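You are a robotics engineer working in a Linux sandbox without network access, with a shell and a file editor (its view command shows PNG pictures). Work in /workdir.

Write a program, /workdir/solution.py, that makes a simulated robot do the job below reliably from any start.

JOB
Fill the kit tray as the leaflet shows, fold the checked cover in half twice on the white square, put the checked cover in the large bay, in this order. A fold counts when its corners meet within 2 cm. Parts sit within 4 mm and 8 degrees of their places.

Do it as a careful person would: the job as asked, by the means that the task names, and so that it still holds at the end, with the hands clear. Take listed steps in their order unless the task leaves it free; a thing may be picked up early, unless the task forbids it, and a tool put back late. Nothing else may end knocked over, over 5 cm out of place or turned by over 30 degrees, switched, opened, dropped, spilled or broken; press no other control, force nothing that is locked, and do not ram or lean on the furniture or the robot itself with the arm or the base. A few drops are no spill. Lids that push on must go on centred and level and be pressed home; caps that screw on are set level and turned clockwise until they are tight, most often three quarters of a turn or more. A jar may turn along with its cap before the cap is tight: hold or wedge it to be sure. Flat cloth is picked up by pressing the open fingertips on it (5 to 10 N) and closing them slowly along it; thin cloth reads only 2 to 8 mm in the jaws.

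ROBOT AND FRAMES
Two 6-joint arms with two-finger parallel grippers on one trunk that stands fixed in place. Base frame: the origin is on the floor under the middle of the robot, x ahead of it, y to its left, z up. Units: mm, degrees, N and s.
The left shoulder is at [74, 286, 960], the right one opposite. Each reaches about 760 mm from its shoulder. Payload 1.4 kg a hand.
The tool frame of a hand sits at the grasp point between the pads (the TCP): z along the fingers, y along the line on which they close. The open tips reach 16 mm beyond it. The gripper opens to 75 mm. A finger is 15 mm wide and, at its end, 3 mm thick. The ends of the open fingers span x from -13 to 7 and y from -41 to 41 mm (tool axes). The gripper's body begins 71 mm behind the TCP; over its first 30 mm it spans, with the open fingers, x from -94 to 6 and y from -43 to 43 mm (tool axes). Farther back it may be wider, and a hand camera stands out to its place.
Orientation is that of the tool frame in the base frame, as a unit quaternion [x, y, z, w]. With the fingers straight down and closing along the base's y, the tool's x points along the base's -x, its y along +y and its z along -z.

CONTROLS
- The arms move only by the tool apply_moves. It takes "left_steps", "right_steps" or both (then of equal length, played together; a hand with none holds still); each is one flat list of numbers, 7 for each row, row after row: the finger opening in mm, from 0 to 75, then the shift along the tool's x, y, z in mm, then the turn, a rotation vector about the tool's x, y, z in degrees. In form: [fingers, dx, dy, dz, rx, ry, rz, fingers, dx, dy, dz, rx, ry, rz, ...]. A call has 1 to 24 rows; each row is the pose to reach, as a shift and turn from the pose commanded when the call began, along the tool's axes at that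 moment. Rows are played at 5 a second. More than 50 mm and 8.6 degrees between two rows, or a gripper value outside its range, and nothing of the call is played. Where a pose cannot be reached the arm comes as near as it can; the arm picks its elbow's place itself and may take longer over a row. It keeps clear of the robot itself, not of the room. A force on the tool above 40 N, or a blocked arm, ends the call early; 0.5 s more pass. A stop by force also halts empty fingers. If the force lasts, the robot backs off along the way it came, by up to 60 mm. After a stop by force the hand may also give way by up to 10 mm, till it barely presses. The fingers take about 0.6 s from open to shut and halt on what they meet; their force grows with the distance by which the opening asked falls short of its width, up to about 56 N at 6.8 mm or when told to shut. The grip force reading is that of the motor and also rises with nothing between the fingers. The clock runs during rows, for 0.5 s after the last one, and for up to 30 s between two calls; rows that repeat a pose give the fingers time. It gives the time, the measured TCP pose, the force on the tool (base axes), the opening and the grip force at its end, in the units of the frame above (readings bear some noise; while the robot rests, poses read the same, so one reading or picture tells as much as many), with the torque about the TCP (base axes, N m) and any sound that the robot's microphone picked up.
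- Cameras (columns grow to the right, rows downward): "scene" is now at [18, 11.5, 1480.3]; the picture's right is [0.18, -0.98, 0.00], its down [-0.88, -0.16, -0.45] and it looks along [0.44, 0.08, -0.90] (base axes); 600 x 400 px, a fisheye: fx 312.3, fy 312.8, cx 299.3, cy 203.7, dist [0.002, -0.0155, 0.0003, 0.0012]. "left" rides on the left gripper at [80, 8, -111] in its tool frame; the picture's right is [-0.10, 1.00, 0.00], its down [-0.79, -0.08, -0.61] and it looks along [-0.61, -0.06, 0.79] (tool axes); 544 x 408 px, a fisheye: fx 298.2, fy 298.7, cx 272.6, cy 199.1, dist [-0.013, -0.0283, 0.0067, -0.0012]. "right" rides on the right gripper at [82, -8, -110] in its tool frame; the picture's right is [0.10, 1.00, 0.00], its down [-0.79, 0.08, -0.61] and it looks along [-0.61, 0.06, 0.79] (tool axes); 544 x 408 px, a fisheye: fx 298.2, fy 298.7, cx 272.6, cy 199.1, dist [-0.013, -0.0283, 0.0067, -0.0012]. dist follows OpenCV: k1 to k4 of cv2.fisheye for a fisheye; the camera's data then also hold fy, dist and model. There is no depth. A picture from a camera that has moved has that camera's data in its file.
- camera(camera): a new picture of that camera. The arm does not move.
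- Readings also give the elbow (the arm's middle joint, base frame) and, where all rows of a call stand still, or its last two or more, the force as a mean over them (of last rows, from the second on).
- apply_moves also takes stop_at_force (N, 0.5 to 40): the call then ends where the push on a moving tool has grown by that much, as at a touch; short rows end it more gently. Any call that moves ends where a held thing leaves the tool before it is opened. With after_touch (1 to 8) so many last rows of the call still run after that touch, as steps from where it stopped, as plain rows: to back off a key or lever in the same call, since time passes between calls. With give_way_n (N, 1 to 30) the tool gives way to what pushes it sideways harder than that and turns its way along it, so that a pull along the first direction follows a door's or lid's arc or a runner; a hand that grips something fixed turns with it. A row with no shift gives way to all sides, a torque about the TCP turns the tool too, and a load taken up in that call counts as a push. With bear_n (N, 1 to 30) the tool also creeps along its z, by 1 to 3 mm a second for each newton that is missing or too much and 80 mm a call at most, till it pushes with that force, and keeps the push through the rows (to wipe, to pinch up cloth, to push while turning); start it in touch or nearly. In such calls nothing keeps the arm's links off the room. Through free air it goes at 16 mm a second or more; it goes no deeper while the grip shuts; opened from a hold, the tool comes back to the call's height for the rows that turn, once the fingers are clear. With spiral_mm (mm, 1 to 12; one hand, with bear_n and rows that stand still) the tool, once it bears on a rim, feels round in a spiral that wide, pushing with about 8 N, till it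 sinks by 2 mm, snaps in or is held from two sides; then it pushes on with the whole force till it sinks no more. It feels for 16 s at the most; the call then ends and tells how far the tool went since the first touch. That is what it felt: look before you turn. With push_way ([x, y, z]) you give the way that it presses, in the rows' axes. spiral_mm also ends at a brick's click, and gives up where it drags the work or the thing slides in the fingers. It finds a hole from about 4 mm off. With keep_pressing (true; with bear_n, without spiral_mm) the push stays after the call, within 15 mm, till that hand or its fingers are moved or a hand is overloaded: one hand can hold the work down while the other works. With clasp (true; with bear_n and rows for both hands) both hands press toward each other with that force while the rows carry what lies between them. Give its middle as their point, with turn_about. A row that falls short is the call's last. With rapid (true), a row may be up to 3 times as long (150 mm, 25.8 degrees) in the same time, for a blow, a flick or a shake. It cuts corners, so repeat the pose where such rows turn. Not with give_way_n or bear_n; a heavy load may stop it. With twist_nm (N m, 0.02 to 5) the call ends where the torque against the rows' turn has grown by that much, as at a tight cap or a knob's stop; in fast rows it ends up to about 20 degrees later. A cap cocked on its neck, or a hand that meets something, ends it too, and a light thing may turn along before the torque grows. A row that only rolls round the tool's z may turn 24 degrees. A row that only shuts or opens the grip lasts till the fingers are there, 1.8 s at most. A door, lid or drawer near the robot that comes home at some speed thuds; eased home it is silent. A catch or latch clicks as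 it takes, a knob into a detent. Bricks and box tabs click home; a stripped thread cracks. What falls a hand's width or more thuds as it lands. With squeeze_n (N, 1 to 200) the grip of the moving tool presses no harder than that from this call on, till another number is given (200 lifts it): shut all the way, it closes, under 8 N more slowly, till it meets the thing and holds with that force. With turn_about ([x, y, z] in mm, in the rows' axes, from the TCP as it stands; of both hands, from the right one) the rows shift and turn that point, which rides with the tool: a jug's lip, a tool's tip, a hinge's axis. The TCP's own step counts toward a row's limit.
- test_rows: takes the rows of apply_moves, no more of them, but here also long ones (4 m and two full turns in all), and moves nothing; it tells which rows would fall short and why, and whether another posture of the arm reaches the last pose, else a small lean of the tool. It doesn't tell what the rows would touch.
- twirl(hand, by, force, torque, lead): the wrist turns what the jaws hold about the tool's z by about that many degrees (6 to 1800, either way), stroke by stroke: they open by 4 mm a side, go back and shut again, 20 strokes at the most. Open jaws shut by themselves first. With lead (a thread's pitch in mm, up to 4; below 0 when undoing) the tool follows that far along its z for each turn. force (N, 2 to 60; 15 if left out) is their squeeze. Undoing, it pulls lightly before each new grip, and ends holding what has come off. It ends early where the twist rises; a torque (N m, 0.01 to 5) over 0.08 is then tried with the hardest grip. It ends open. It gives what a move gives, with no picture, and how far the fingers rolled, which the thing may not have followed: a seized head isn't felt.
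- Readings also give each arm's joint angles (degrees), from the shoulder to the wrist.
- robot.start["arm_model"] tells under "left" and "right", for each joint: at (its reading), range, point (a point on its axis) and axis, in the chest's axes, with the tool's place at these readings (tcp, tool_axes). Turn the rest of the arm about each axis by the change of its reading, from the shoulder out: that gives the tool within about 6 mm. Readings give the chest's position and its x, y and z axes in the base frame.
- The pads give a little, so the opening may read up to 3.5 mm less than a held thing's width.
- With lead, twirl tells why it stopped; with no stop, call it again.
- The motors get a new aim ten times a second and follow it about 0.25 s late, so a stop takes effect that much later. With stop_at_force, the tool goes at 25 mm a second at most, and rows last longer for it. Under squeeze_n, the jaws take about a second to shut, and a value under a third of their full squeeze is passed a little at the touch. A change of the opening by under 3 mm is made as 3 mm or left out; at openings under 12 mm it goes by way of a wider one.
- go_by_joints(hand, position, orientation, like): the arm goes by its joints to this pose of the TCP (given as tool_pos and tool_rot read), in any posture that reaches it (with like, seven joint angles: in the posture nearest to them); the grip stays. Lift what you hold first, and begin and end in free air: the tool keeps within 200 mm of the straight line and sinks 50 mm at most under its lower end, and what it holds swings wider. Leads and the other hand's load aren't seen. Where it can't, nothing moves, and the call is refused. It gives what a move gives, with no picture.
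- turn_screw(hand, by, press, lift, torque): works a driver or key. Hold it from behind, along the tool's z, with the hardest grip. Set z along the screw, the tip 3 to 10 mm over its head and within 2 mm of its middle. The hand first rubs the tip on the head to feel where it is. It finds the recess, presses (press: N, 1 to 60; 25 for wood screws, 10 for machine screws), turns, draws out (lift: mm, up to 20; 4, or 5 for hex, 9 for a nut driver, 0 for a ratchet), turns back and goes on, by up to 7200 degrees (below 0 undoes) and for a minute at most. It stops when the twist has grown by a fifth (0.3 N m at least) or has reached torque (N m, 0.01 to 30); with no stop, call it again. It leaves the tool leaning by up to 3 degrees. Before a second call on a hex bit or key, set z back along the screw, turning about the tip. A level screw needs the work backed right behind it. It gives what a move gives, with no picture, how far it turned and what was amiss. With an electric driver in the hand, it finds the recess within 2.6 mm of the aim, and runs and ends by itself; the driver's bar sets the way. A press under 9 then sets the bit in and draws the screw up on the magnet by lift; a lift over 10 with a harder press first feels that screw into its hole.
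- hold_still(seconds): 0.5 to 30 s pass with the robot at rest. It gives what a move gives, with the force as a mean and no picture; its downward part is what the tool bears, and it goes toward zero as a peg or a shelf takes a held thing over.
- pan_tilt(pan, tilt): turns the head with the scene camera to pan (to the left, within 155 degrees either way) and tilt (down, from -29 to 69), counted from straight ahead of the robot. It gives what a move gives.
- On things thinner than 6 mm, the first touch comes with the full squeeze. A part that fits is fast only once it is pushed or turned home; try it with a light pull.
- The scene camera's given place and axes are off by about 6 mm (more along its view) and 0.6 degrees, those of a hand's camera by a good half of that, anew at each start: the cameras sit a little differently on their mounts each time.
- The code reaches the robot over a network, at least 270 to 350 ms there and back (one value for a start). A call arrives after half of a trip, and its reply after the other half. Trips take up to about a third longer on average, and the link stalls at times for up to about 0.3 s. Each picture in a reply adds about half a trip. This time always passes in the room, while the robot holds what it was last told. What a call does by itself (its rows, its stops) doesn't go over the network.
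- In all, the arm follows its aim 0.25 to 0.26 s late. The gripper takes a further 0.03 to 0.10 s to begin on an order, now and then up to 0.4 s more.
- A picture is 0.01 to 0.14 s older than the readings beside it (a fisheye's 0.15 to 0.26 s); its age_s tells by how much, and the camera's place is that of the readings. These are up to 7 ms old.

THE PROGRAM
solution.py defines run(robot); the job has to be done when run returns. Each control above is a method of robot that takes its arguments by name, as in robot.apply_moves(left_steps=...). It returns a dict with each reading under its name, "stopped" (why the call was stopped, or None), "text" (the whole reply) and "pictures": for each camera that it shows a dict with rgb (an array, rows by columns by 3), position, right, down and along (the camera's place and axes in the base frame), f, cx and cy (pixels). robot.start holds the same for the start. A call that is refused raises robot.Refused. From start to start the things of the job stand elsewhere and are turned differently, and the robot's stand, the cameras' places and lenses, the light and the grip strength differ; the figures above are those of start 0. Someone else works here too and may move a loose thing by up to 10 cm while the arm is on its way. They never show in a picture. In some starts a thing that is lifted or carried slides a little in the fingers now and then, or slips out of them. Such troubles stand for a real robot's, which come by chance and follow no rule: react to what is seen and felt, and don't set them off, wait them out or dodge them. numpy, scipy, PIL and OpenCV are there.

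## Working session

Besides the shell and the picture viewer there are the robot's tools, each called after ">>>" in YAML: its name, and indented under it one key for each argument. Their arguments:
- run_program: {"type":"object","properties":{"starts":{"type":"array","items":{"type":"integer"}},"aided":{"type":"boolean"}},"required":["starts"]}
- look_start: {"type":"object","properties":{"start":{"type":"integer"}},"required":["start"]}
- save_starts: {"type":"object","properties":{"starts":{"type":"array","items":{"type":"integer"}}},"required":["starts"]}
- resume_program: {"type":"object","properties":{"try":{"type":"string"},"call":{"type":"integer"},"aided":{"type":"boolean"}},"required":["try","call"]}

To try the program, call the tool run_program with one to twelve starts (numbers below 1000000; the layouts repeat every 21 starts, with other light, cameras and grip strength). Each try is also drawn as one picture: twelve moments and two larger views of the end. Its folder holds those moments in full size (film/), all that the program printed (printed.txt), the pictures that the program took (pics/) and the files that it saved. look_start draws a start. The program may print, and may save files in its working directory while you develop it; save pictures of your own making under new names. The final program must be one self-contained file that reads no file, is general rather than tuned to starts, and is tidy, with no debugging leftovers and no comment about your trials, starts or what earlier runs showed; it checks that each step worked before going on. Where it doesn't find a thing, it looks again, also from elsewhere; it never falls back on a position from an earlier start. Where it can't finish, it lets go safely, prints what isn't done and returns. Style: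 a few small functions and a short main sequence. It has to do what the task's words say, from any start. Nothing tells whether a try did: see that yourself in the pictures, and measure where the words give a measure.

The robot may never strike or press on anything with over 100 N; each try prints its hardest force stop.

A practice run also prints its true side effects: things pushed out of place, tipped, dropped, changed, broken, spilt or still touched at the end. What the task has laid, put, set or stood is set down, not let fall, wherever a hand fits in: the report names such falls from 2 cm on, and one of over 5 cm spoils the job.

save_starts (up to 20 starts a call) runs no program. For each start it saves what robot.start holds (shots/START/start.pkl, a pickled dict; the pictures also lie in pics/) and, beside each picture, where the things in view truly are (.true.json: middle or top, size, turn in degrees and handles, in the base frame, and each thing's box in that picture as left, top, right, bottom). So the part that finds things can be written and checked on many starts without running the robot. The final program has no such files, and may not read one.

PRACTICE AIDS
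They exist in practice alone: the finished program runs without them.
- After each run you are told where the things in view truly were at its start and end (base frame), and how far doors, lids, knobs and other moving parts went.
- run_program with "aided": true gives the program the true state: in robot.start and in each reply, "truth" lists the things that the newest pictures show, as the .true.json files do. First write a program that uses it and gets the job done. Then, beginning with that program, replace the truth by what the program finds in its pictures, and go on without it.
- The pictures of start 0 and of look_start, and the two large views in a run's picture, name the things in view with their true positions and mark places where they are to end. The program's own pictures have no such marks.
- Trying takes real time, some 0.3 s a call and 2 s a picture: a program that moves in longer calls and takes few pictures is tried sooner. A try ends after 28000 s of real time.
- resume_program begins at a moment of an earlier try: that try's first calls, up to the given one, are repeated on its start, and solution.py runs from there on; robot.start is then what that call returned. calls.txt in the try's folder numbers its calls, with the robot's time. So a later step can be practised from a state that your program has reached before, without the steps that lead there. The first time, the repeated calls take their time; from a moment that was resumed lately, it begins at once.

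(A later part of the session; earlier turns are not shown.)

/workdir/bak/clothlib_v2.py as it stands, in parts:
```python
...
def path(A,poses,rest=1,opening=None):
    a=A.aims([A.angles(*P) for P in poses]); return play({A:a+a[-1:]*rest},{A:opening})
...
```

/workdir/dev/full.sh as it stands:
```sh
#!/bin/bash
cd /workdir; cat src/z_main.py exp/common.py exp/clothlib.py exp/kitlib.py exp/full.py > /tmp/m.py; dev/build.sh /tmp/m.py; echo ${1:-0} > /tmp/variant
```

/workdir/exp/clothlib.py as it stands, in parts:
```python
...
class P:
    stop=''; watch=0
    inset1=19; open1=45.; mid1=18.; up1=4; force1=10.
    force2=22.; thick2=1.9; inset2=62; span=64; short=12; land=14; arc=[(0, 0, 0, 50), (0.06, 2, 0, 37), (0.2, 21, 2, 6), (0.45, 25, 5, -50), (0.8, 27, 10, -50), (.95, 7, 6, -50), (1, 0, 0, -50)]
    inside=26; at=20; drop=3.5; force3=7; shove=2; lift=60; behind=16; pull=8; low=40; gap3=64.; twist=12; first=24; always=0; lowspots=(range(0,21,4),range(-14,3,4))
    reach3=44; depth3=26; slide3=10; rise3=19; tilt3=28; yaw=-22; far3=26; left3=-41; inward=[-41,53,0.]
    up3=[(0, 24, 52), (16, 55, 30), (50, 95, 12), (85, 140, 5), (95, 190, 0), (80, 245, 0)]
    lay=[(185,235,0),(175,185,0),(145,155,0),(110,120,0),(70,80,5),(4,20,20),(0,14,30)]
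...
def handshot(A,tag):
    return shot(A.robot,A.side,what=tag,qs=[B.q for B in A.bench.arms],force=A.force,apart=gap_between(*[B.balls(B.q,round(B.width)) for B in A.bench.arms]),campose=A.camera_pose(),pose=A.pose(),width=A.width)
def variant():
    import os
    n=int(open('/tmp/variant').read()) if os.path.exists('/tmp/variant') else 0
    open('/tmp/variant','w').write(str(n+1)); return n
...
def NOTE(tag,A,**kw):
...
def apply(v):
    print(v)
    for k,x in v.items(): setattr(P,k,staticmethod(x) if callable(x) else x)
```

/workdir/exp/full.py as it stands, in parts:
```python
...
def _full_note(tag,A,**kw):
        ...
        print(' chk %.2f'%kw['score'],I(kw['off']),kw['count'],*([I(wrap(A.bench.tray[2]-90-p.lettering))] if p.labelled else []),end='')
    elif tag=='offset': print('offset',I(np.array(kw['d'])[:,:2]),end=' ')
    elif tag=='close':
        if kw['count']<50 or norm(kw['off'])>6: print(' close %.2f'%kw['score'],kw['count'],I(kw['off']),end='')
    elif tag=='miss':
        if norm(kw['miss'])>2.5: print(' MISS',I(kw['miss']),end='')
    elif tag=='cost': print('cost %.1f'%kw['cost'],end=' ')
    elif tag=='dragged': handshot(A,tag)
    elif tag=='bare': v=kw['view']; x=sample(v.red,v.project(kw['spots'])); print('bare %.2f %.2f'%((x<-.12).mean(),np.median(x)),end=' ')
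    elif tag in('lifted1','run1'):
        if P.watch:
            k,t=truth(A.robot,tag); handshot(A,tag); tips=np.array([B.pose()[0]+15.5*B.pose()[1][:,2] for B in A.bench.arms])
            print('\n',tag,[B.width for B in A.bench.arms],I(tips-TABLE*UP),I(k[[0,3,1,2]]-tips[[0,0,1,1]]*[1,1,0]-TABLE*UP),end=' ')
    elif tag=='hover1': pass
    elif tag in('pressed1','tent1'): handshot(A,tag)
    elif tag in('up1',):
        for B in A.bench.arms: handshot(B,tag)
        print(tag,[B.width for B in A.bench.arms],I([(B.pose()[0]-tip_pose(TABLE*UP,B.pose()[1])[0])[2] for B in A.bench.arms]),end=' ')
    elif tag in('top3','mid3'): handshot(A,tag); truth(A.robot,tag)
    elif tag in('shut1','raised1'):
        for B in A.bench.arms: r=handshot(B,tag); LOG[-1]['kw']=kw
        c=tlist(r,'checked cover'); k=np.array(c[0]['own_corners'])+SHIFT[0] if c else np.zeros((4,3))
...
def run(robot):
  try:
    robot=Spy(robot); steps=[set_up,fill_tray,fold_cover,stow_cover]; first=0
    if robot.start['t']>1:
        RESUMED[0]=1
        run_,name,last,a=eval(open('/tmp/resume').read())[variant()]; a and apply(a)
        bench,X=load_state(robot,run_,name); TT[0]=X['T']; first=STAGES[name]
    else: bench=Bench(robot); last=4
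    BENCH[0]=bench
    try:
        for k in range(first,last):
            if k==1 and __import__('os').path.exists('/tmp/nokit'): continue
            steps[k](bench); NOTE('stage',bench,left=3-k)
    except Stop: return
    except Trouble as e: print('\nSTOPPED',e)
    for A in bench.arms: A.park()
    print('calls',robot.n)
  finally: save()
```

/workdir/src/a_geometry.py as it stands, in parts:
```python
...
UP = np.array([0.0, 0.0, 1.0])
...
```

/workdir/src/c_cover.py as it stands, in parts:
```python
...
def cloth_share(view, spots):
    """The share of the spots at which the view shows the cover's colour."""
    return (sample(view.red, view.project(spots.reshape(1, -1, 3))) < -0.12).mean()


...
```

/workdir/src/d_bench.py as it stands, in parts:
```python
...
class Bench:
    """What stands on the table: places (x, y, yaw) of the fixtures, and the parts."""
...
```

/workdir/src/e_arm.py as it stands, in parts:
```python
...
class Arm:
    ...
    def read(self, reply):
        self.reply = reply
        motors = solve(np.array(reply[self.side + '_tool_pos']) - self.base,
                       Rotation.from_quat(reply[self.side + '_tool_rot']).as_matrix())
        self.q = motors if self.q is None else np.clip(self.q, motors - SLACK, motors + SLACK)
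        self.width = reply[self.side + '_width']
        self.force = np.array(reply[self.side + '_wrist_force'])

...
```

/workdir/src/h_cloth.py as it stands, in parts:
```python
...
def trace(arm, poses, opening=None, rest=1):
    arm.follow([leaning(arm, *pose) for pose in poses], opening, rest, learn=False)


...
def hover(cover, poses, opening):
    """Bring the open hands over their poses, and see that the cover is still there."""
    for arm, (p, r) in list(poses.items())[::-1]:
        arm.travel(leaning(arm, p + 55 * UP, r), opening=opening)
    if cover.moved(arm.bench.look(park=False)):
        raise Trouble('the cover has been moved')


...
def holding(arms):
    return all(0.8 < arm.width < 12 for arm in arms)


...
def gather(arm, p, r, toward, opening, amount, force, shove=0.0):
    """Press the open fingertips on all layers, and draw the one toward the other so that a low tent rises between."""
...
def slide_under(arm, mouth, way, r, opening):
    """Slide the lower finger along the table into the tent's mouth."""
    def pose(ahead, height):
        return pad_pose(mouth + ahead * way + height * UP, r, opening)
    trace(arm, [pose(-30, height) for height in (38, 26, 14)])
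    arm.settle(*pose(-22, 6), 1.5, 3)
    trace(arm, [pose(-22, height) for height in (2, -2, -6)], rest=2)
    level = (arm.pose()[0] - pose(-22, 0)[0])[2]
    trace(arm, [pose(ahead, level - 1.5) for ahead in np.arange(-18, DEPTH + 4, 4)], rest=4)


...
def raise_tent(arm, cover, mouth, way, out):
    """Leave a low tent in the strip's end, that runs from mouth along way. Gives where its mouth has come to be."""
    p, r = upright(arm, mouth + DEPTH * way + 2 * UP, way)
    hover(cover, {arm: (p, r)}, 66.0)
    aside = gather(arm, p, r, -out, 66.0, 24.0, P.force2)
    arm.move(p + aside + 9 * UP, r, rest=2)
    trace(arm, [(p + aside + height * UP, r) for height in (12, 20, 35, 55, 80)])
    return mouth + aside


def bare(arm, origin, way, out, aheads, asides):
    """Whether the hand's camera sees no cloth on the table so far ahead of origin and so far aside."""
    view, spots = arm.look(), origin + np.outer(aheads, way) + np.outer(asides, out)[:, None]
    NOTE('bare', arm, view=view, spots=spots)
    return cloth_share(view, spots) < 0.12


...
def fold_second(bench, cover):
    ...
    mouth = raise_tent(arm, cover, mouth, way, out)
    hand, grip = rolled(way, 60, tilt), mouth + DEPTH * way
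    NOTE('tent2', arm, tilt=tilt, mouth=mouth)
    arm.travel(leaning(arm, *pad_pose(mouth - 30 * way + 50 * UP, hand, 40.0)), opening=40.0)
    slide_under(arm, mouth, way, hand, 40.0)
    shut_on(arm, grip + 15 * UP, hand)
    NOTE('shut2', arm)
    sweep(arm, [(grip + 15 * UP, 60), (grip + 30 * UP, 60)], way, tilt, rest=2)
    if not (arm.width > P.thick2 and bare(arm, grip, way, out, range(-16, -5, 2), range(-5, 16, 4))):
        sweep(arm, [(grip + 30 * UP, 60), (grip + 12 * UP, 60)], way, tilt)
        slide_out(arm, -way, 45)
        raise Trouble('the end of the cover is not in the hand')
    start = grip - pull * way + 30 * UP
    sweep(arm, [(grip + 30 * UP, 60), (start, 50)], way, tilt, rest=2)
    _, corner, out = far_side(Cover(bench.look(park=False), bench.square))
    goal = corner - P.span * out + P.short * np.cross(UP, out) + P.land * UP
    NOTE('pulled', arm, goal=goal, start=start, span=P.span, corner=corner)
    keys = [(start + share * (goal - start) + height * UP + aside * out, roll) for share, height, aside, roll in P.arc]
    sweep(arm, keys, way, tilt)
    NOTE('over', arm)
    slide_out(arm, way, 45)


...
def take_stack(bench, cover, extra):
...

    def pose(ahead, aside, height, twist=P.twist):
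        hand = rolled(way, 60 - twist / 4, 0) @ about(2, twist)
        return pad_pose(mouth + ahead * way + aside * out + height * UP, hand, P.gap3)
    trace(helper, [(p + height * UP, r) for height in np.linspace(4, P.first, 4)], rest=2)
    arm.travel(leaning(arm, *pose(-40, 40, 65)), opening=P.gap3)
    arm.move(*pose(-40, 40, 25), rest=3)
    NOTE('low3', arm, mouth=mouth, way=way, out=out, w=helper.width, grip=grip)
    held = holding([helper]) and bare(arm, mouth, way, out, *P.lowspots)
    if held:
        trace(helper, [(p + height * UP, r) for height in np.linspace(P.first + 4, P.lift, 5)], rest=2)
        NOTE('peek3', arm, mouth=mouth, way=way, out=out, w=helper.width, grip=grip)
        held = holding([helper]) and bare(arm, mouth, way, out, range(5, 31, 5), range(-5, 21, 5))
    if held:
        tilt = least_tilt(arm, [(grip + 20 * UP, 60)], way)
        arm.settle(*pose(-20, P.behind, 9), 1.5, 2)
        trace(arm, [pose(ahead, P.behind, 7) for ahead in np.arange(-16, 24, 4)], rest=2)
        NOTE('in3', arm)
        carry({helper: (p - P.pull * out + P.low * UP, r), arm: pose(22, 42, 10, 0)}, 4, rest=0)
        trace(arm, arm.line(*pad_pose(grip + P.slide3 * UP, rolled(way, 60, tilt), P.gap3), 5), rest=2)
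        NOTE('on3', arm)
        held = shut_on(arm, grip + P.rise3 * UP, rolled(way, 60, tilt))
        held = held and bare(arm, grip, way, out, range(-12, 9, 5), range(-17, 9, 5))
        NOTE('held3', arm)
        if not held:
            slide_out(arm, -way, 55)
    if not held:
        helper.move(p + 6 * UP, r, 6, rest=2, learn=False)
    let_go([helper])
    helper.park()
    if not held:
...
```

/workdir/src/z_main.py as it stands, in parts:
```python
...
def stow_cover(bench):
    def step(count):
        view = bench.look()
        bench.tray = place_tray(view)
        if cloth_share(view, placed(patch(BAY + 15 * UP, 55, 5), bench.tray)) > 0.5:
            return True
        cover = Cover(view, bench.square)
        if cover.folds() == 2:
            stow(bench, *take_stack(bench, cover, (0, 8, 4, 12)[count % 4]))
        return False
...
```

View /workdir/m.png

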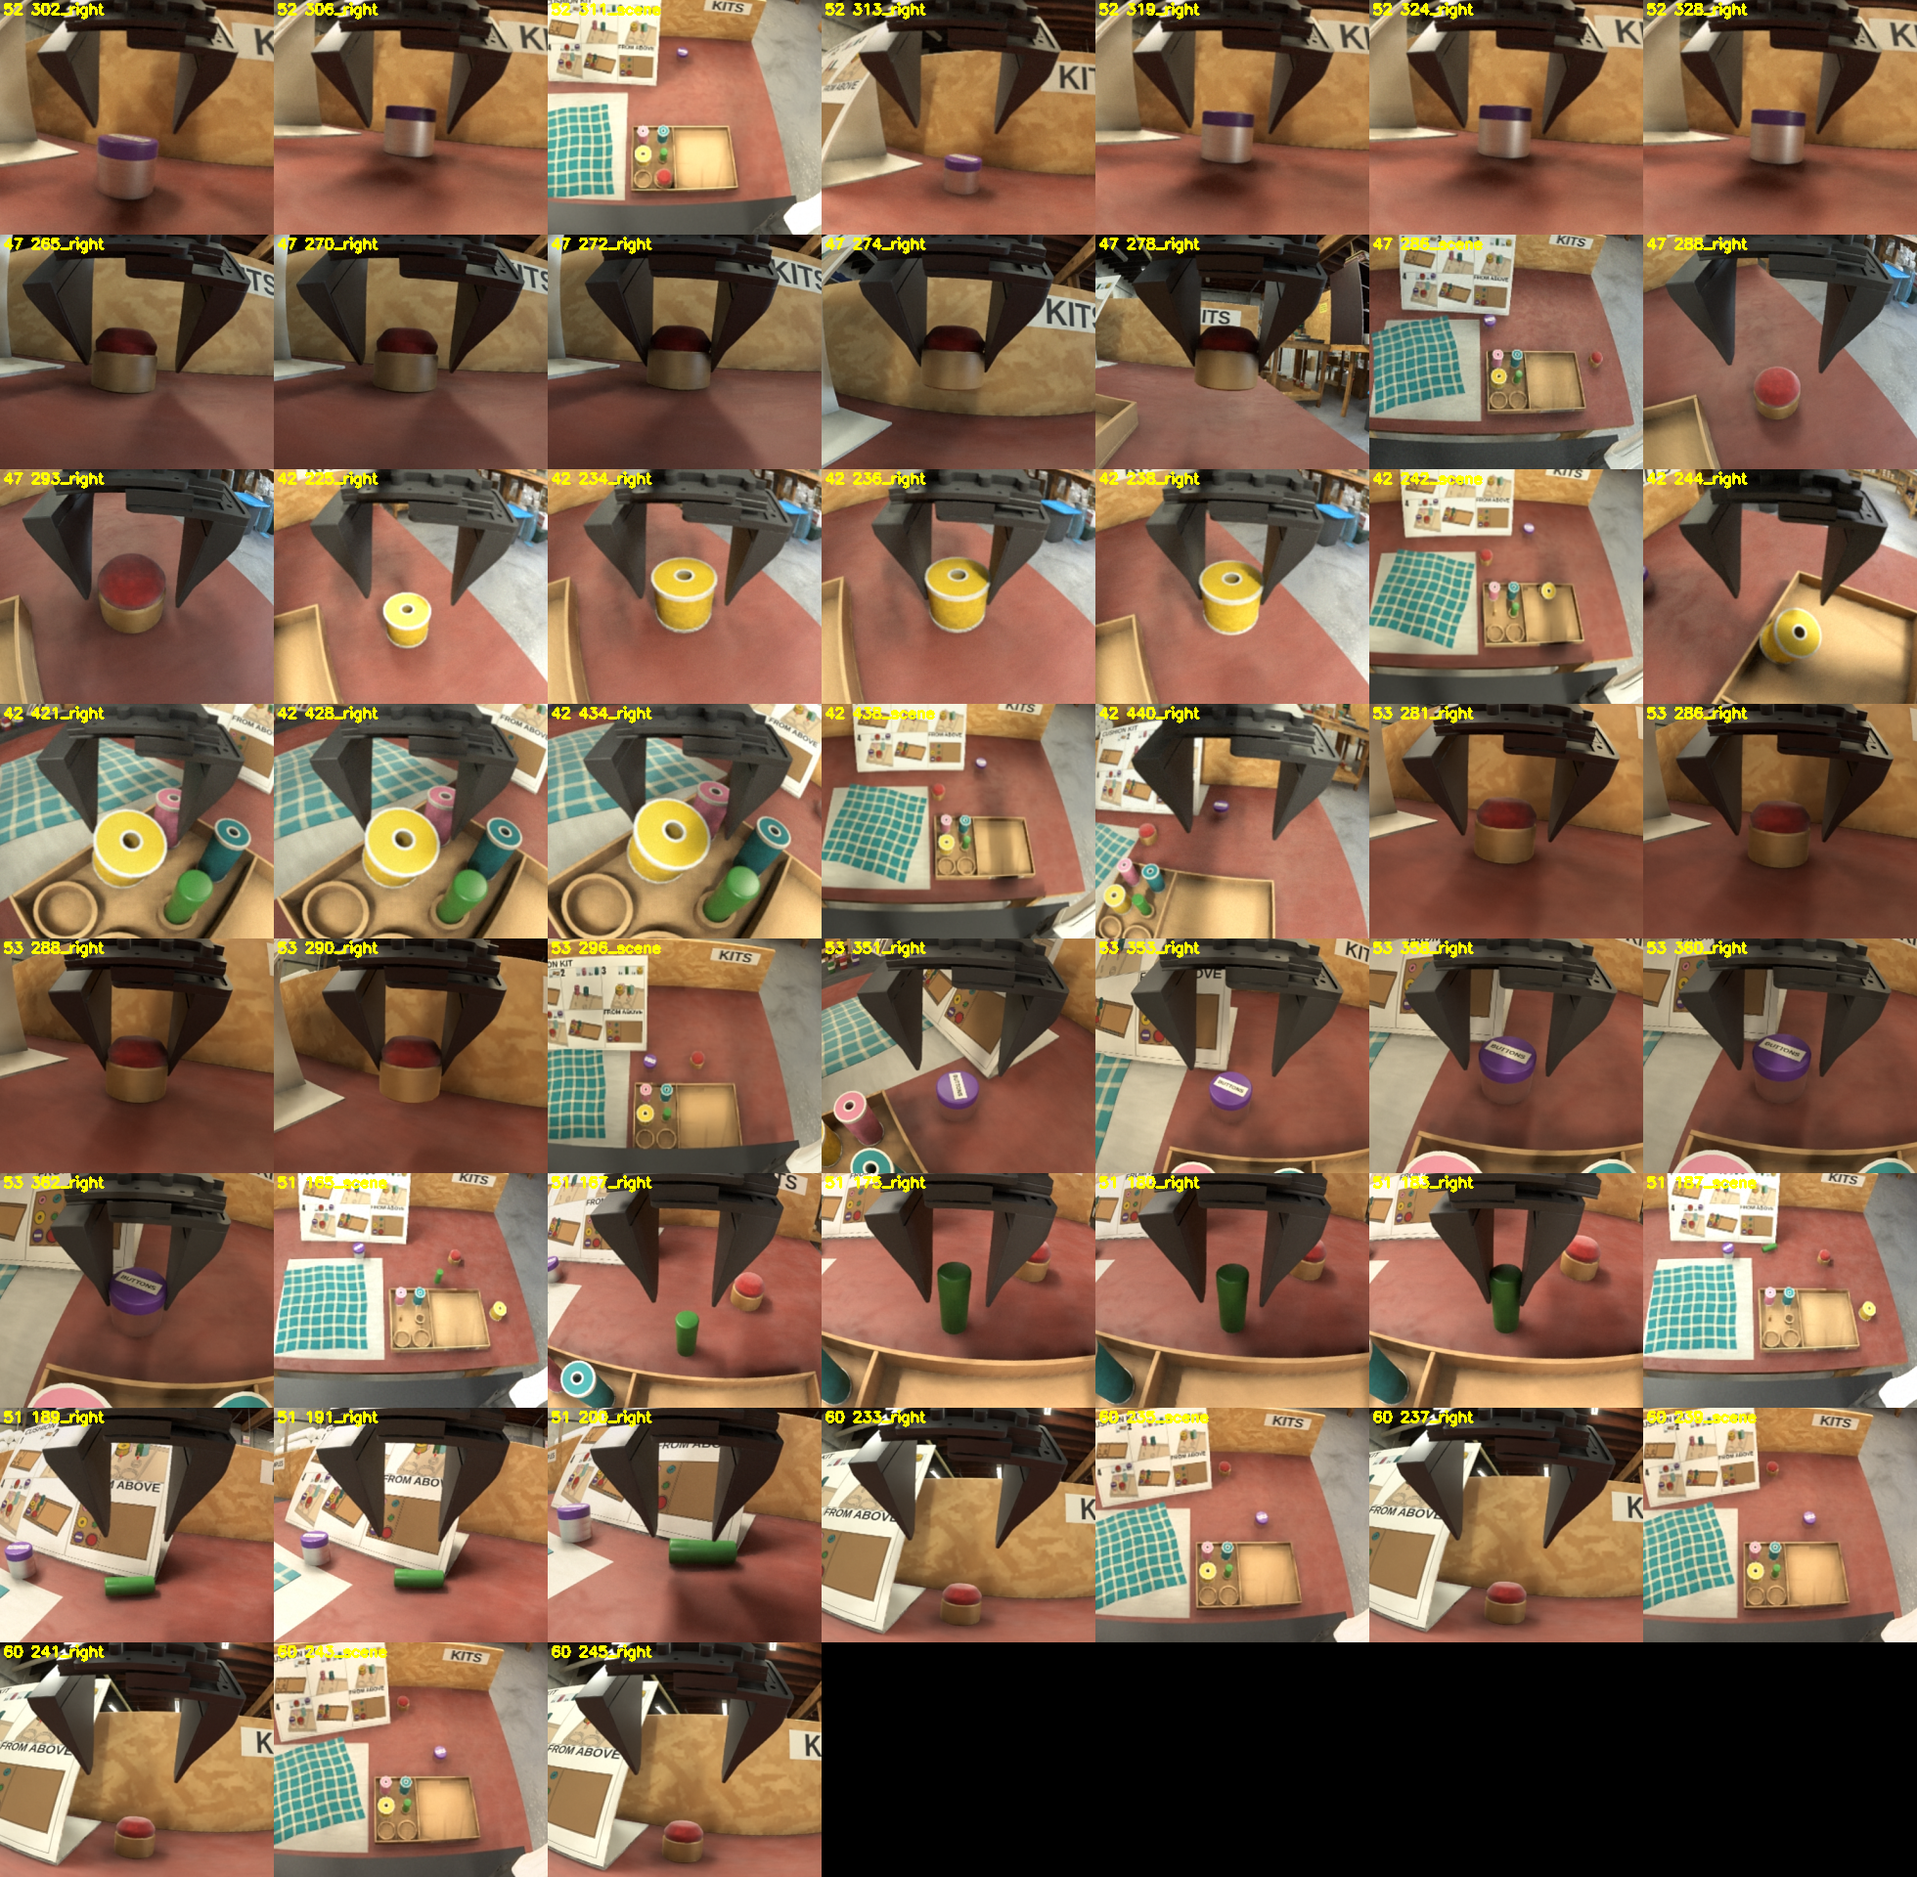

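```bash
cd /workdir; python3 - <<'E'
s=open('src/c_cover.py').read()
s=s.replace("3))) < -0.12).mean()","3))) < -0.21).mean()")
open('src/c_cover.py','w').write(s)
s=open('src/z_main.py').read()
s=s.replace("bench.tray)) > 0.5","bench.tray)) > 0.4")
open('src/z_main.py','w').write(s)
s=open('src/h_cloth.py').read()
s=s.replace('''def bare(arm, origin, way, out, aheads, asides):
    """Whether the hand's camera sees no cloth on the table so far ahead of origin and so far aside."""''','''def left_lying(arm, origin, way, out, aheads, asides):
    """The share of the table, so far ahead of origin and so far aside, on which the hand's camera sees cloth."""''')
s=s.replace("return cloth_share(view, spots) < 0.12","return cloth_share(view, spots)")
s=s.replace("if not (arm.width > P.thick2 and bare(arm, grip, way, out, range(-16, -5, 2), range(-5, 16, 4))):","if left_lying(arm, grip, way, out, range(-16, -5, 2), range(-5, 16, 4)) > 0.2 or arm.width < P.thick2:")
s=s.replace('''    held = holding([helper]) and bare(arm, mouth, way, out, *P.lowspots)
    if held:
        trace(helper, [(p + height * UP, r) for height in np.linspace(P.first + 4, P.lift, 5)], rest=2)
        NOTE('peek3', arm, mouth=mouth, way=way, out=out, w=helper.width, grip=grip)
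        held = holding([helper]) and bare(arm, mouth, way, out, range(5, 31, 5), range(-5, 21, 5))
    if held:
''','''    held = holding([helper]) and left_lying(arm, mouth, way, out, range(2, 23, 4), range(-22, -5, 4)) < 0.4
    if held:
        trace(helper, [(p + height * UP, r) for height in np.linspace(P.first + 4, P.lift, 5)], rest=2)
        NOTE('peek3', arm, mouth=mouth, way=way, out=out, w=helper.width, grip=grip)
''')
s=s.replace("held = held and bare(arm, grip, way, out, range(-12, 9, 5), range(-17, 9, 5))","held = held and left_lying(arm, grip, way, out, range(-26, -9, 4), range(-38, 3, 5)) < 0.15")
s=s.replace('''    hover(cover, {arm: (p, r)}, 66.0)
    aside = gather(arm, p, r, -out, 66.0, 24.0, P.force2)''','''    hover(cover, {arm: (p, r)}, P.open2)
    aside = gather(arm, p, r, -out, P.open2, P.amount2, P.force2)''')
s=s.replace("level - 1.5) for ahead","level - P.bear2) for ahead").replace("    level = (arm.pose()","    NOTE('pre2', arm)\n    level = (arm.pose()")
s=s.replace("goal = corner - P.span * out","goal = corner - (P.inset2 + P.span) * out")
open('src/h_cloth.py','w').write(s)
s=open('exp/clothlib.py').read()
s=s.replace("span=64","span=3; open2=66.; amount2=34.; bear2=2.5").replace("inset2=62","inset2=58").replace("first=24; always=0; lowspots=(range(0,21,4),range(-14,3,4))","first=27")
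open('exp/clothlib.py','w').write(s)
s=open('exp/full.py').read()
s=s.replace("(x<-.12).mean()","(x<-.21).mean()").replace("    elif tag=='hover1': pass","    elif tag=='pre2': handshot(A,tag)")
s=s.replace("    else: bench=Bench(robot); last=4\n","""    else:
        bench=Bench(robot); last=4
        V=eval(open('/tmp/variants').read()) if __import__('os').path.exists('/tmp/variants') else [{}]
        apply(V[int(__import__('re').findall(r'\\d+',__import__('os').getcwd())[-1])%len(V)] if 'start' in __import__('os').getcwd() else V[variant()%len(V)])
""")
open('exp/full.py','w').write(s)
E
echo "[dict(open2=66.,amount2=34.),dict(open2=56.,amount2=28.,inset2=56)]" > /tmp/variants; touch /tmp/nokit; dev/full.sh
```

```text
2089 solution.py
```

>>> run_program:
  starts: [42,43,44,47,50,51,52,53,59,60,61,62]
  aided: true

```text
start 42: the program ran to its end; ended at 424 s after 199 calls; force stops 1, the hardest at 40 N; side effects: none; picture: runs/162_start42/film.png
truly, at the start (base frame, mm): thread spool middle [560.0, -173.0, 768.0], turned -54.0 degrees; thread spool middle [661.0, -327.0, 768.0], turned 97.0 degrees; braid reel middle [413.0, -484.0, 760.0], turned 20.0 degrees; needle tube middle [553.0, -472.0, 769.0], turned 164.0 degrees; button tin middle [705.0, -253.0, 760.0], turned 84.0 degrees; pincushion middle [580.0, -78.0, 763.0], turned 54.0 degrees; checked cover middle [456.0, 142.0, 741.0], its own corners [[339.0, 331.0, 741.0], [270.0, 37.0, 742.0], [564.0, -39.0, 741.0], [633.0, 256.0, 741.0]], 100% lying open; white square top [435.0, 140.0, 740.0], turned -90.0 degrees; large bay top [375.0, -290.0, 745.0], turned -90.0 degrees; kit tray middle [375.0, -225.0, 758.0], turned -90.0 degrees
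truly, at the end (base frame, mm): thread spool middle [560.0, -173.0, 768.0], turned -54.0 degrees; thread spool middle [661.0, -327.0, 768.0], turned 97.0 degrees; braid reel middle [413.0, -484.0, 760.0], turned 20.0 degrees; needle tube middle [553.0, -472.0, 769.0], turned 164.0 degrees; button tin middle [705.0, -253.0, 760.0], turned 84.0 degrees; pincushion middle [580.0, -78.0, 763.0], turned 54.0 degrees; checked cover middle [374.0, -266.0, 753.0], its own corners [[408.0, -347.0, 757.0], [406.0, -351.0, 746.0], [418.0, -363.0, 746.0], [433.0, -360.0, 746.0]], 27% lying open; white square top [435.0, 140.0, 740.0], turned -90.0 degrees; large bay top [375.0, -290.0, 745.0], turned -90.0 degrees; fabric roll middle [380.0, 905.0, 775.0], turned -90.0 degrees; fabric roll middle [455.0, 905.0, 775.0], turned -90.0 degrees
=> [[-12, 12], [-10, 16], [15, 3]] max 30 top 47 open 0.27 in bay [[-65, 93, 19], [-65, -31, 5], [58, -70, 1], [95, 70, 1]]

start 43: the program ran to its end; ended at 418 s after 195 calls; force stops 1, the hardest at 40 N; side effects: none; picture: runs/162_start43/film.png
truly, at the start (base frame, mm): thread spool middle [525.0, -154.0, 768.0], turned -146.0 degrees; thread spool middle [674.0, -300.0, 768.0], turned -95.0 degrees; braid reel middle [589.0, -328.0, 760.0], turned -99.0 degrees; needle tube middle [514.0, -433.0, 769.0], turned -73.0 degrees; button tin middle [587.0, -66.0, 760.0], turned 68.0 degrees; pincushion middle [568.0, -243.0, 763.0], turned 92.0 degrees; checked cover middle [466.0, 197.0, 741.0], its own corners [[303.0, 347.0, 741.0], [316.0, 45.0, 742.0], [620.0, 53.0, 741.0], [606.0, 355.0, 741.0]], 100% lying open; white square top [435.0, 190.0, 740.0], turned -90.0 degrees; large bay top [375.0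, -240.0, 745.0], turned -90.0 degrees; kit tray middle [375.0, -175.0, 758.0], turned -90.0 degrees
truly, at the end (base frame, mm): thread spool middle [525.0, -154.0, 768.0], turned -146.0 degrees; thread spool middle [674.0, -300.0, 768.0], turned -95.0 degrees; braid reel middle [589.0, -328.0, 760.0], turned -99.0 degrees; needle tube middle [514.0, -433.0, 769.0], turned -73.0 degrees; button tin middle [587.0, -66.0, 760.0], turned 68.0 degrees; pincushion middle [568.0, -243.0, 763.0], turned 92.0 degrees; checked cover middle [374.0, -236.0, 753.0], its own corners [[439.0, -304.0, 750.0], [441.0, -304.0, 746.0], [439.0, -313.0, 746.0], [445.0, -308.0, 748.0]], 24% lying open; white square top [435.0, 190.0, 740.0], turned -90.0 degrees; large bay top [375.0, -240.0, 745.0], turned -90.0 degrees; fabric roll middle [380.0, 955.0, 775.0], turned -90.0 degrees
=> [[2, 9], [0, 9], [6, 5]] max 10 top 45 open 0.24 in bay [[64, 79, 2], [-81, 58, 13], [-50, -78, 14], [70, -68, 3]]

start 44: the program ran to its end; ended at 436 s after 197 calls; force stops 0; side effects: none; picture: runs/162_start44/film.png
truly, at the start (base frame, mm): thread spool middle [500.0, -15.0, 768.0], turned 65.0 degrees; thread spool middle [560.0, -70.0, 768.0], turned -77.0 degrees; braid reel middle [584.0, 31.0, 760.0], turned 19.0 degrees; needle tube middle [577.0, 160.0, 769.0], turned 54.0 degrees; button tin middle [470.0, 76.0, 760.0], turned 22.0 degrees; pincushion middle [583.0, -137.0, 763.0], turned 15.0 degrees; checked cover middle [362.0, 318.0, 741.0], its own corners [[232.0, 498.0, 741.0], [184.0, 200.0, 742.0], [483.0, 145.0, 741.0], [531.0, 444.0, 741.0]], 100% lying open; white square top [385.0, 290.0, 740.0], turned -90.0 degrees; large bay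 top [325.0, -140.0, 745.0], turned -90.0 degrees; kit tray middle [325.0, -75.0, 758.0], turned -90.0 degrees
truly, at the end (base frame, mm): thread spool middle [500.0, -15.0, 768.0], turned 65.0 degrees; thread spool middle [560.0, -70.0, 768.0], turned -77.0 degrees; braid reel middle [584.0, 31.0, 760.0], turned 19.0 degrees; needle tube middle [577.0, 160.0, 769.0], turned 54.0 degrees; button tin middle [470.0, 76.0, 760.0], turned 22.0 degrees; pincushion middle [583.0, -137.0, 763.0], turned 15.0 degrees; checked cover middle [330.0, -144.0, 752.0], its own corners [[395.0, -208.0, 750.0], [394.0, -221.0, 746.0], [395.0, -223.0, 747.0], [393.0, -216.0, 749.0]], 26% lying open; white square top [385.0, 290.0, 740.0], turned -90.0 degrees; large bay top [325.0, -140.0, 745.0], turned -90.0 degrees
=> [[-1, 2], [0, 15], [-2, 7]] max 15 top 41 open 0.26 in bay [[73, 68, 3], [-77, 49, 16], [-61, -93, 12], [70, -83, 2]]

start 47: the program ran to its end; ended at 493 s after 221 calls; force stops 0; side effects: none; picture: runs/162_start47/film.png
truly, at the start (base frame, mm): thread spool middle [564.0, -360.0, 768.0], turned 134.0 degrees; thread spool middle [559.0, -236.0, 768.0], turned -39.0 degrees; braid reel middle [644.0, -432.0, 760.0], turned 81.0 degrees; needle tube middle [513.0, -106.0, 769.0], turned -49.0 degrees; button tin middle [588.0, -77.0, 760.0], turned 104.0 degrees; pincushion middle [765.0, -247.0, 763.0], turned 34.0 degrees; checked cover middle [454.0, 188.0, 741.0], its own corners [[263.0, 300.0, 741.0], [340.0, 8.0, 742.0], [635.0, 80.0, 741.0], [557.0, 372.0, 741.0]], 100% lying open; white square top [435.0, 140.0, 740.0], turned -90.0 degrees; large bay top [375.0, -290.0, 745.0], turned -90.0 degrees; kit tray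 middle [375.0, -225.0, 758.0], turned -90.0 degrees
truly, at the end (base frame, mm): thread spool middle [564.0, -360.0, 768.0], turned 134.0 degrees; thread spool middle [559.0, -236.0, 768.0], turned -39.0 degrees; braid reel middle [644.0, -432.0, 760.0], turned 81.0 degrees; needle tube middle [513.0, -106.0, 769.0], turned -49.0 degrees; button tin middle [588.0, -77.0, 760.0], turned 104.0 degrees; pincushion middle [765.0, -247.0, 763.0], turned 34.0 degrees; checked cover middle [374.0, -291.0, 750.0], its own corners [[431.0, -375.0, 748.0], [426.0, -376.0, 746.0], [420.0, -379.0, 747.0], [422.0, -376.0, 749.0]], 27% lying open; white square top [435.0, 140.0, 740.0], turned -90.0 degrees; large bay top [375.0, -290.0, 745.0], turned -90.0 degrees; fabric roll middle [380.0, 905.0, 775.0], turned -90.0 degrees; fabric roll middle [455.0, 905.0, 775.0], turned -90.0 degrees
Looking again: not all layers of the cover came up.
=> [[6, 3], [11, 4], [2, 3]] max 12 top 32 open 0.27 in bay [[-56, 84, 17], [-95, -49, 1], [56, -85, 3], [89, 54, 5]]

start 50: the program ran to its end; ended at 638 s after 301 calls; force stops 0; side effects: none; picture: runs/162_start50/film.png
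truly, at the start (base frame, mm): thread spool middle [484.0, -156.0, 768.0], turned 32.0 degrees; thread spool middle [568.0, -281.0, 768.0], turned 65.0 degrees; braid reel middle [417.0, -347.0, 760.0], turned -97.0 degrees; needle tube middle [513.0, -307.0, 769.0], turned -75.0 degrees; button tin middle [575.0, -174.0, 760.0], turned 42.0 degrees; pincushion middle [527.0, -58.0, 763.0], turned -119.0 degrees; checked cover middle [415.0, 238.0, 741.0], its own corners [[231.0, 361.0, 741.0], [291.0, 65.0, 742.0], [589.0, 120.0, 741.0], [529.0, 416.0, 741.0]], 100% lying open; white square top [385.0, 240.0, 740.0], turned -90.0 degrees; large bay top [325.0, -190.0, 745.0], turned -90.0 degrees; kit tray middle [325.0, -125.0, 758.0], turned -90.0 degrees
truly, at the end (base frame, mm): thread spool middle [484.0, -156.0, 768.0], turned 32.0 degrees; thread spool middle [568.0, -281.0, 768.0], turned 65.0 degrees; braid reel middle [417.0, -347.0, 760.0], turned -97.0 degrees; needle tube middle [513.0, -307.0, 769.0], turned -75.0 degrees; button tin middle [575.0, -174.0, 760.0], turned 42.0 degrees; pincushion middle [527.0, -58.0, 763.0], turned -119.0 degrees; checked cover middle [311.0, -45.0, 763.0], its own corners [[252.0, 118.0, 741.0], [424.0, -3.0, 775.0], [386.0, -233.0, 760.0], [339.0, 47.0, 769.0]], 47% lying open; white square top [385.0, 240.0, 740.0], turned -90.0 degrees; large bay top [325.0, -190.0, 745.0], turned -90.0 degrees
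Looking again: not all layers of the cover came up.
Looking again: not all layers of the cover came up.
Looking again: not all layers of the cover came up.
STOPPED the cover does not lie in the bay

start 51: the program ran to its end; ended at 432 s after 198 calls; force stops 0; side effects: none; picture: runs/162_start51/film.png
truly, at the start (base frame, mm): thread spool middle [698.0, -395.0, 768.0], turned 22.0 degrees; thread spool middle [553.0, -143.0, 768.0], turned -168.0 degrees; braid reel middle [395.0, -449.0, 760.0], turned -39.0 degrees; needle tube middle [520.0, -239.0, 769.0], turned -92.0 degrees; button tin middle [634.0, 46.0, 760.0], turned 123.0 degrees; pincushion middle [612.0, -322.0, 763.0], turned -173.0 degrees; checked cover middle [429.0, 167.0, 741.0], its own corners [[261.0, 311.0, 741.0], [285.0, 10.0, 742.0], [588.0, 28.0, 741.0], [564.0, 330.0, 741.0]], 100% lying open; white square top [435.0, 140.0, 740.0], turned -90.0 degrees; large bay top [375.0, -290.0, 745.0], turned -90.0 degrees; kit tray middle [375.0, -225.0, 758.0], turned -90.0 degrees
truly, at the end (base frame, mm): thread spool middle [698.0, -395.0, 768.0], turned 22.0 degrees; thread spool middle [553.0, -143.0, 768.0], turned -168.0 degrees; braid reel middle [395.0, -449.0, 760.0], turned -39.0 degrees; needle tube middle [520.0, -239.0, 769.0], turned -92.0 degrees; button tin middle [634.0, 46.0, 760.0], turned 123.0 degrees; pincushion middle [612.0, -322.0, 763.0], turned -173.0 degrees; checked cover middle [357.0, -244.0, 758.0], its own corners [[383.0, -352.0, 752.0], [445.0, -141.0, 755.0], [410.0, -353.0, 746.0], [405.0, -348.0, 748.0]], 32% lying open; white square top [435.0, 140.0, 740.0], turned -90.0 degrees; large bay top [375.0, -290.0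, 745.0], turned -90.0 degrees; fabric roll middle [380.0, 905.0, 775.0], turned -90.0 degrees; fabric roll middle [455.0, 905.0, 775.0], turned -90.0 degrees
=> [[35, 212], [-27, 1], [-5, 5]] max 220 top 56 open 0.32 in bay [[26, 167, 21], [-91, -21, 11], [35, -63, 1], [70, 149, 10]]

start 52: the program ran to its end; ended at 405 s after 195 calls; force stops 0; side effects: none; picture: runs/162_start52/film.png
truly, at the start (base frame, mm): thread spool middle [523.0, -179.0, 768.0], turned 141.0 degrees; thread spool middle [434.0, -399.0, 768.0], turned -3.0 degrees; braid reel middle [660.0, -300.0, 760.0], turned -13.0 degrees; needle tube middle [541.0, -315.0, 769.0], turned -135.0 degrees; button tin middle [729.0, -153.0, 760.0], turned 75.0 degrees; pincushion middle [511.0, -82.0, 763.0], turned 45.0 degrees; checked cover middle [354.0, 256.0, 741.0], its own corners [[176.0, 388.0, 741.0], [221.0, 90.0, 742.0], [522.0, 128.0, 741.0], [477.0, 428.0, 741.0]], 100% lying open; white square top [385.0, 240.0, 740.0], turned -90.0 degrees; large bay top [325.0, -190.0, 745.0], turned -90.0 degrees; kit tray middle [325.0, -125.0, 758.0], turned -90.0 degrees; leaflet middle [705.0, 157.0, 873.0], turned -94.0 degrees
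truly, at the end (base frame, mm): thread spool middle [523.0, -179.0, 768.0], turned 141.0 degrees; thread spool middle [434.0, -399.0, 768.0], turned -3.0 degrees; braid reel middle [660.0, -300.0, 760.0], turned -13.0 degrees; needle tube middle [541.0, -315.0, 769.0], turned -135.0 degrees; button tin middle [729.0, -153.0, 760.0], turned 75.0 degrees; pincushion middle [511.0, -82.0, 763.0], turned 45.0 degrees; checked cover middle [327.0, -190.0, 749.0], its own corners [[397.0, -258.0, 750.0], [393.0, -267.0, 746.0], [392.0, -267.0, 747.0], [390.0, -266.0, 749.0]], 27% lying open; white square top [385.0, 240.0, 740.0], turned -90.0 degrees; large bay top [325.0, -190.0, 745.0], turned -90.0 degrees
=> [[1, 0], [5, 9], [-2, 1]] max 11 top 29 open 0.27 in bay [[-68, 72, 13], [-80, -72, 2], [68, -77, 1], [82, 70, 1]]

start 53: the program ran to its end; ended at 496 s after 223 calls; force stops 2, the hardest at 40 N; side effects: none; picture: runs/162_start53/film.png
truly, at the start (base frame, mm): thread spool middle [639.0, -196.0, 768.0], turned -92.0 degrees; thread spool middle [519.0, -168.0, 768.0], turned -80.0 degrees; braid reel middle [403.0, -370.0, 760.0], turned -168.0 degrees; needle tube middle [503.0, -116.0, 769.0], turned -117.0 degrees; button tin middle [443.0, -10.0, 760.0], turned -112.0 degrees; pincushion middle [660.0, -106.0, 763.0], turned -57.0 degrees; checked cover middle [349.0, 286.0, 741.0], its own corners [[173.0, 421.0, 741.0], [214.0, 121.0, 742.0], [514.0, 158.0, 745.0], [475.0, 454.0, 741.0]], 100% lying open; white square top [335.0, 240.0, 740.0], turned -90.0 degrees; large bay top [275.0, -190.0, 745.0], turned -90.0 degrees; kit tray middle [275.0, -125.0, 758.0], turned -90.0 degrees; leaflet middle [597.0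, 212.0, 873.0], turned -90.0 degrees
truly, at the end (base frame, mm): thread spool middle [639.0, -196.0, 768.0], turned -92.0 degrees; thread spool middle [519.0, -168.0, 768.0], turned -80.0 degrees; braid reel middle [403.0, -370.0, 760.0], turned -168.0 degrees; needle tube middle [503.0, -116.0, 769.0], turned -117.0 degrees; button tin middle [443.0, -10.0, 760.0], turned -112.0 degrees; pincushion middle [660.0, -106.0, 763.0], turned -57.0 degrees; checked cover middle [303.0, 263.0, 749.0], its own corners [[403.0, 276.0, 742.0], [364.0, 201.0, 741.0], [407.0, 243.0, 741.0], [406.0, 248.0, 742.0]], 26% lying open; white square top [335.0, 240.0, 740.0], turned -90.0 degrees; large bay top [275.0, -190.0, 745.0], turned -90.0 degrees
Looking again: not all layers of the cover came up.
Looking again: not all layers of the cover came up.
STOPPED the cover does not lie in the bay

start 59: the program ran to its end; ended at 415 s after 197 calls; force stops 0; side effects: none; picture: runs/162_start59/film.png
truly, at the start (base frame, mm): thread spool middle [555.0, -224.0, 768.0], turned -13.0 degrees; thread spool middle [519.0, -373.0, 768.0], turned 113.0 degrees; braid reel middle [643.0, -345.0, 760.0], turned -58.0 degrees; needle tube middle [512.0, -314.0, 769.0], turned -127.0 degrees; button tin middle [506.0, -80.0, 760.0], turned 88.0 degrees; pincushion middle [495.0, -177.0, 763.0], turned -177.0 degrees; checked cover middle [351.0, 145.0, 741.0], its own corners [[193.0, 301.0, 741.0], [195.0, -1.0, 742.0], [499.0, -5.0, 741.0], [497.0, 297.0, 741.0]], 100% lying open; white square top [385.0, 140.0, 740.0], turned -90.0 degrees; large bay top [325.0, -290.0, 745.0], turned -90.0 degrees; kit tray middle [325.0, -225.0, 758.0],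 turned -90.0 degrees; leaflet middle [744.0, 61.0, 873.0], turned -89.0 degrees
truly, at the end (base frame, mm): thread spool middle [555.0, -224.0, 768.0], turned -13.0 degrees; thread spool middle [519.0, -373.0, 768.0], turned 113.0 degrees; braid reel middle [643.0, -345.0, 760.0], turned -58.0 degrees; needle tube middle [512.0, -314.0, 769.0], turned -127.0 degrees; button tin middle [506.0, -80.0, 760.0], turned 88.0 degrees; pincushion middle [495.0, -177.0, 763.0], turned -177.0 degrees; checked cover middle [311.0, -280.0, 751.0], its own corners [[376.0, -362.0, 748.0], [371.0, -358.0, 746.0], [373.0, -358.0, 748.0], [362.0, -366.0, 749.0]], 26% lying open; white square top [385.0, 140.0, 740.0], turned -90.0 degrees; large bay top [325.0, -290.0, 745.0], turned -90.0 degrees; fabric roll middle [330.0, 905.0, 775.0], turned -90.0 degrees; fabric roll middle [405.0, 905.0, 775.0], turned -90.0 degrees; fabric roll middle [480.0, 905.0, 775.0], turned -90.0 degrees
=> [[-2, 0], [3, -4], [-11, -8]] max 15 top 44 open 0.26 in bay [[-77, 88, 17], [-94, -40, 19], [51, -72, 3], [72, 68, 15]]

start 60: the program ran to its end; ended at 418 s after 195 calls; force stops 0; side effects: none; picture: runs/162_start60/film.png
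truly, at the start (base frame, mm): thread spool middle [492.0, -81.0, 768.0], turned -149.0 degrees; thread spool middle [416.0, -393.0, 768.0], turned -9.0 degrees; braid reel middle [519.0, -397.0, 760.0], turned 139.0 degrees; needle tube middle [565.0, -177.0, 769.0], turned -17.0 degrees; button tin middle [507.0, -241.0, 760.0], turned -75.0 degrees; pincushion middle [735.0, -129.0, 763.0], turned -29.0 degrees; checked cover middle [409.0, 201.0, 741.0], its own corners [[212.0, 303.0, 741.0], [304.0, 16.0, 742.0], [595.0, 102.0, 741.0], [503.0, 390.0, 741.0]], 100% lying open; white square top [385.0, 190.0, 740.0], turned -90.0 degrees; large bay top [325.0, -240.0, 745.0], turned -90.0 degrees; kit tray middle [325.0, -175.0, 758.0], turned -90.0 degrees
truly, at the end (base frame, mm): thread spool middle [492.0, -81.0, 768.0], turned -149.0 degrees; thread spool middle [416.0, -393.0, 768.0], turned -9.0 degrees; braid reel middle [519.0, -397.0, 760.0], turned 139.0 degrees; needle tube middle [565.0, -177.0, 769.0], turned -17.0 degrees; button tin middle [507.0, -241.0, 760.0], turned -75.0 degrees; pincushion middle [735.0, -129.0, 763.0], turned -29.0 degrees; checked cover middle [383.0, 230.0, 745.0], its own corners [[492.0, 331.0, 741.0], [451.0, 147.0, 741.0], [457.0, 149.0, 741.0], [447.0, 143.0, 742.0]], 36% lying open; white square top [385.0, 190.0, 740.0], turned -90.0 degrees; large bay top [325.0, -240.0, 745.0], turned -90.0 degrees; fabric roll middle [330.0, 955.0, 775.0], turned -90.0 degrees; fabric roll middle [405.0, 955.0, 775.0], turned -90.0 degrees
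Looking again: the end of the cover is not in the hand.
STOPPED the cover does not lie folded twice

start 61: the program ran to its end; ended at 418 s after 195 calls; force stops 0; side effects: none; picture: runs/162_start61/film.png
truly, at the start (base frame, mm): thread spool middle [628.0, -196.0, 768.0], turned -32.0 degrees; thread spool middle [565.0, 48.0, 768.0], turned -41.0 degrees; braid reel middle [464.0, -373.0, 760.0], turned -116.0 degrees; needle tube middle [580.0, -128.0, 769.0], turned 131.0 degrees; button tin middle [483.0, -49.0, 760.0], turned -84.0 degrees; pincushion middle [494.0, -145.0, 763.0], turned 31.0 degrees; checked cover middle [385.0, 259.0, 741.0], its own corners [[249.0, 434.0, 741.0], [212.0, 134.0, 742.0], [512.0, 91.0, 741.0], [549.0, 391.0, 741.0]], 100% lying open; white square top [385.0, 240.0, 740.0], turned -90.0 degrees; large bay top [325.0, -190.0, 745.0], turned -90.0 degrees; kit tray middle [325.0, -125.0, 758.0], turned -90.0 degrees; leaflet middle [738.0, 105.0, 873.0], turned -93.0 degrees
truly, at the end (base frame, mm): thread spool middle [628.0, -196.0, 768.0], turned -32.0 degrees; thread spool middle [565.0, 48.0, 768.0], turned -41.0 degrees; braid reel middle [464.0, -373.0, 760.0], turned -116.0 degrees; needle tube middle [580.0, -128.0, 769.0], turned 131.0 degrees; button tin middle [483.0, -49.0, 760.0], turned -84.0 degrees; pincushion middle [494.0, -145.0, 763.0], turned 31.0 degrees; checked cover middle [326.0, -191.0, 752.0], its own corners [[385.0, -263.0, 751.0], [386.0, -272.0, 746.0], [386.0, -275.0, 747.0], [386.0, -267.0, 749.0]], 26% lying open; white square top [385.0, 240.0, 740.0], turned -90.0 degrees; large bay top [325.0, -190.0, 745.0], turned -90.0 degrees
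=> [[0, 3], [-1, 12], [0, 8]] max 13 top 42 open 0.26 in bay [[-71, 61, 14], [-83, -73, 5], [61, -85, 2], [78, 64, 2]]

start 62: the program ran to its end; ended at 493 s after 226 calls; force stops 1, the hardest at 40 N; side effects: none; picture: runs/162_start62/film.png
truly, at the start (base frame, mm): thread spool middle [633.0, -254.0, 768.0], turned -29.0 degrees; thread spool middle [613.0, -181.0, 768.0], turned -176.0 degrees; braid reel middle [485.0, -112.0, 760.0], turned 71.0 degrees; needle tube middle [660.0, -362.0, 769.0], turned -1.0 degrees; button tin middle [476.0, -4.0, 760.0], turned -13.0 degrees; pincushion middle [508.0, -343.0, 763.0], turned -29.0 degrees; checked cover middle [426.0, 193.0, 741.0], its own corners [[277.0, 357.0, 741.0], [263.0, 55.0, 742.0], [566.0, 35.0, 741.0], [580.0, 337.0, 741.0]], 100% lying open; white square top [385.0, 190.0, 740.0], turned -90.0 degrees; large bay top [325.0, -240.0, 745.0], turned -90.0 degrees; kit tray middle [325.0, -175.0, 758.0], turned -90.0 degrees
truly, at the end (base frame, mm): thread spool middle [633.0, -254.0, 768.0], turned -29.0 degrees; thread spool middle [613.0, -181.0, 768.0], turned -176.0 degrees; braid reel middle [485.0, -112.0, 760.0], turned 71.0 degrees; needle tube middle [660.0, -362.0, 769.0], turned -1.0 degrees; button tin middle [476.0, -4.0, 760.0], turned -13.0 degrees; pincushion middle [508.0, -343.0, 763.0], turned -29.0 degrees; checked cover middle [325.0, -231.0, 750.0], its own corners [[399.0, -301.0, 746.0], [380.0, -318.0, 746.0], [379.0, -320.0, 747.0], [376.0, -314.0, 749.0]], 28% lying open; white square top [385.0, 190.0, 740.0], turned -90.0 degrees; large bay top [325.0, -240.0, 745.0], turned -90.0 degrees
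Looking again: not all layers of the cover came up.
=> [[1, 2], [20, 19], [-3, 6]] max 28 top 30 open 0.28 in bay [[-62, 85, 12], [-88, -51, 5], [54, -80, 2], [85, 67, 1]]
```

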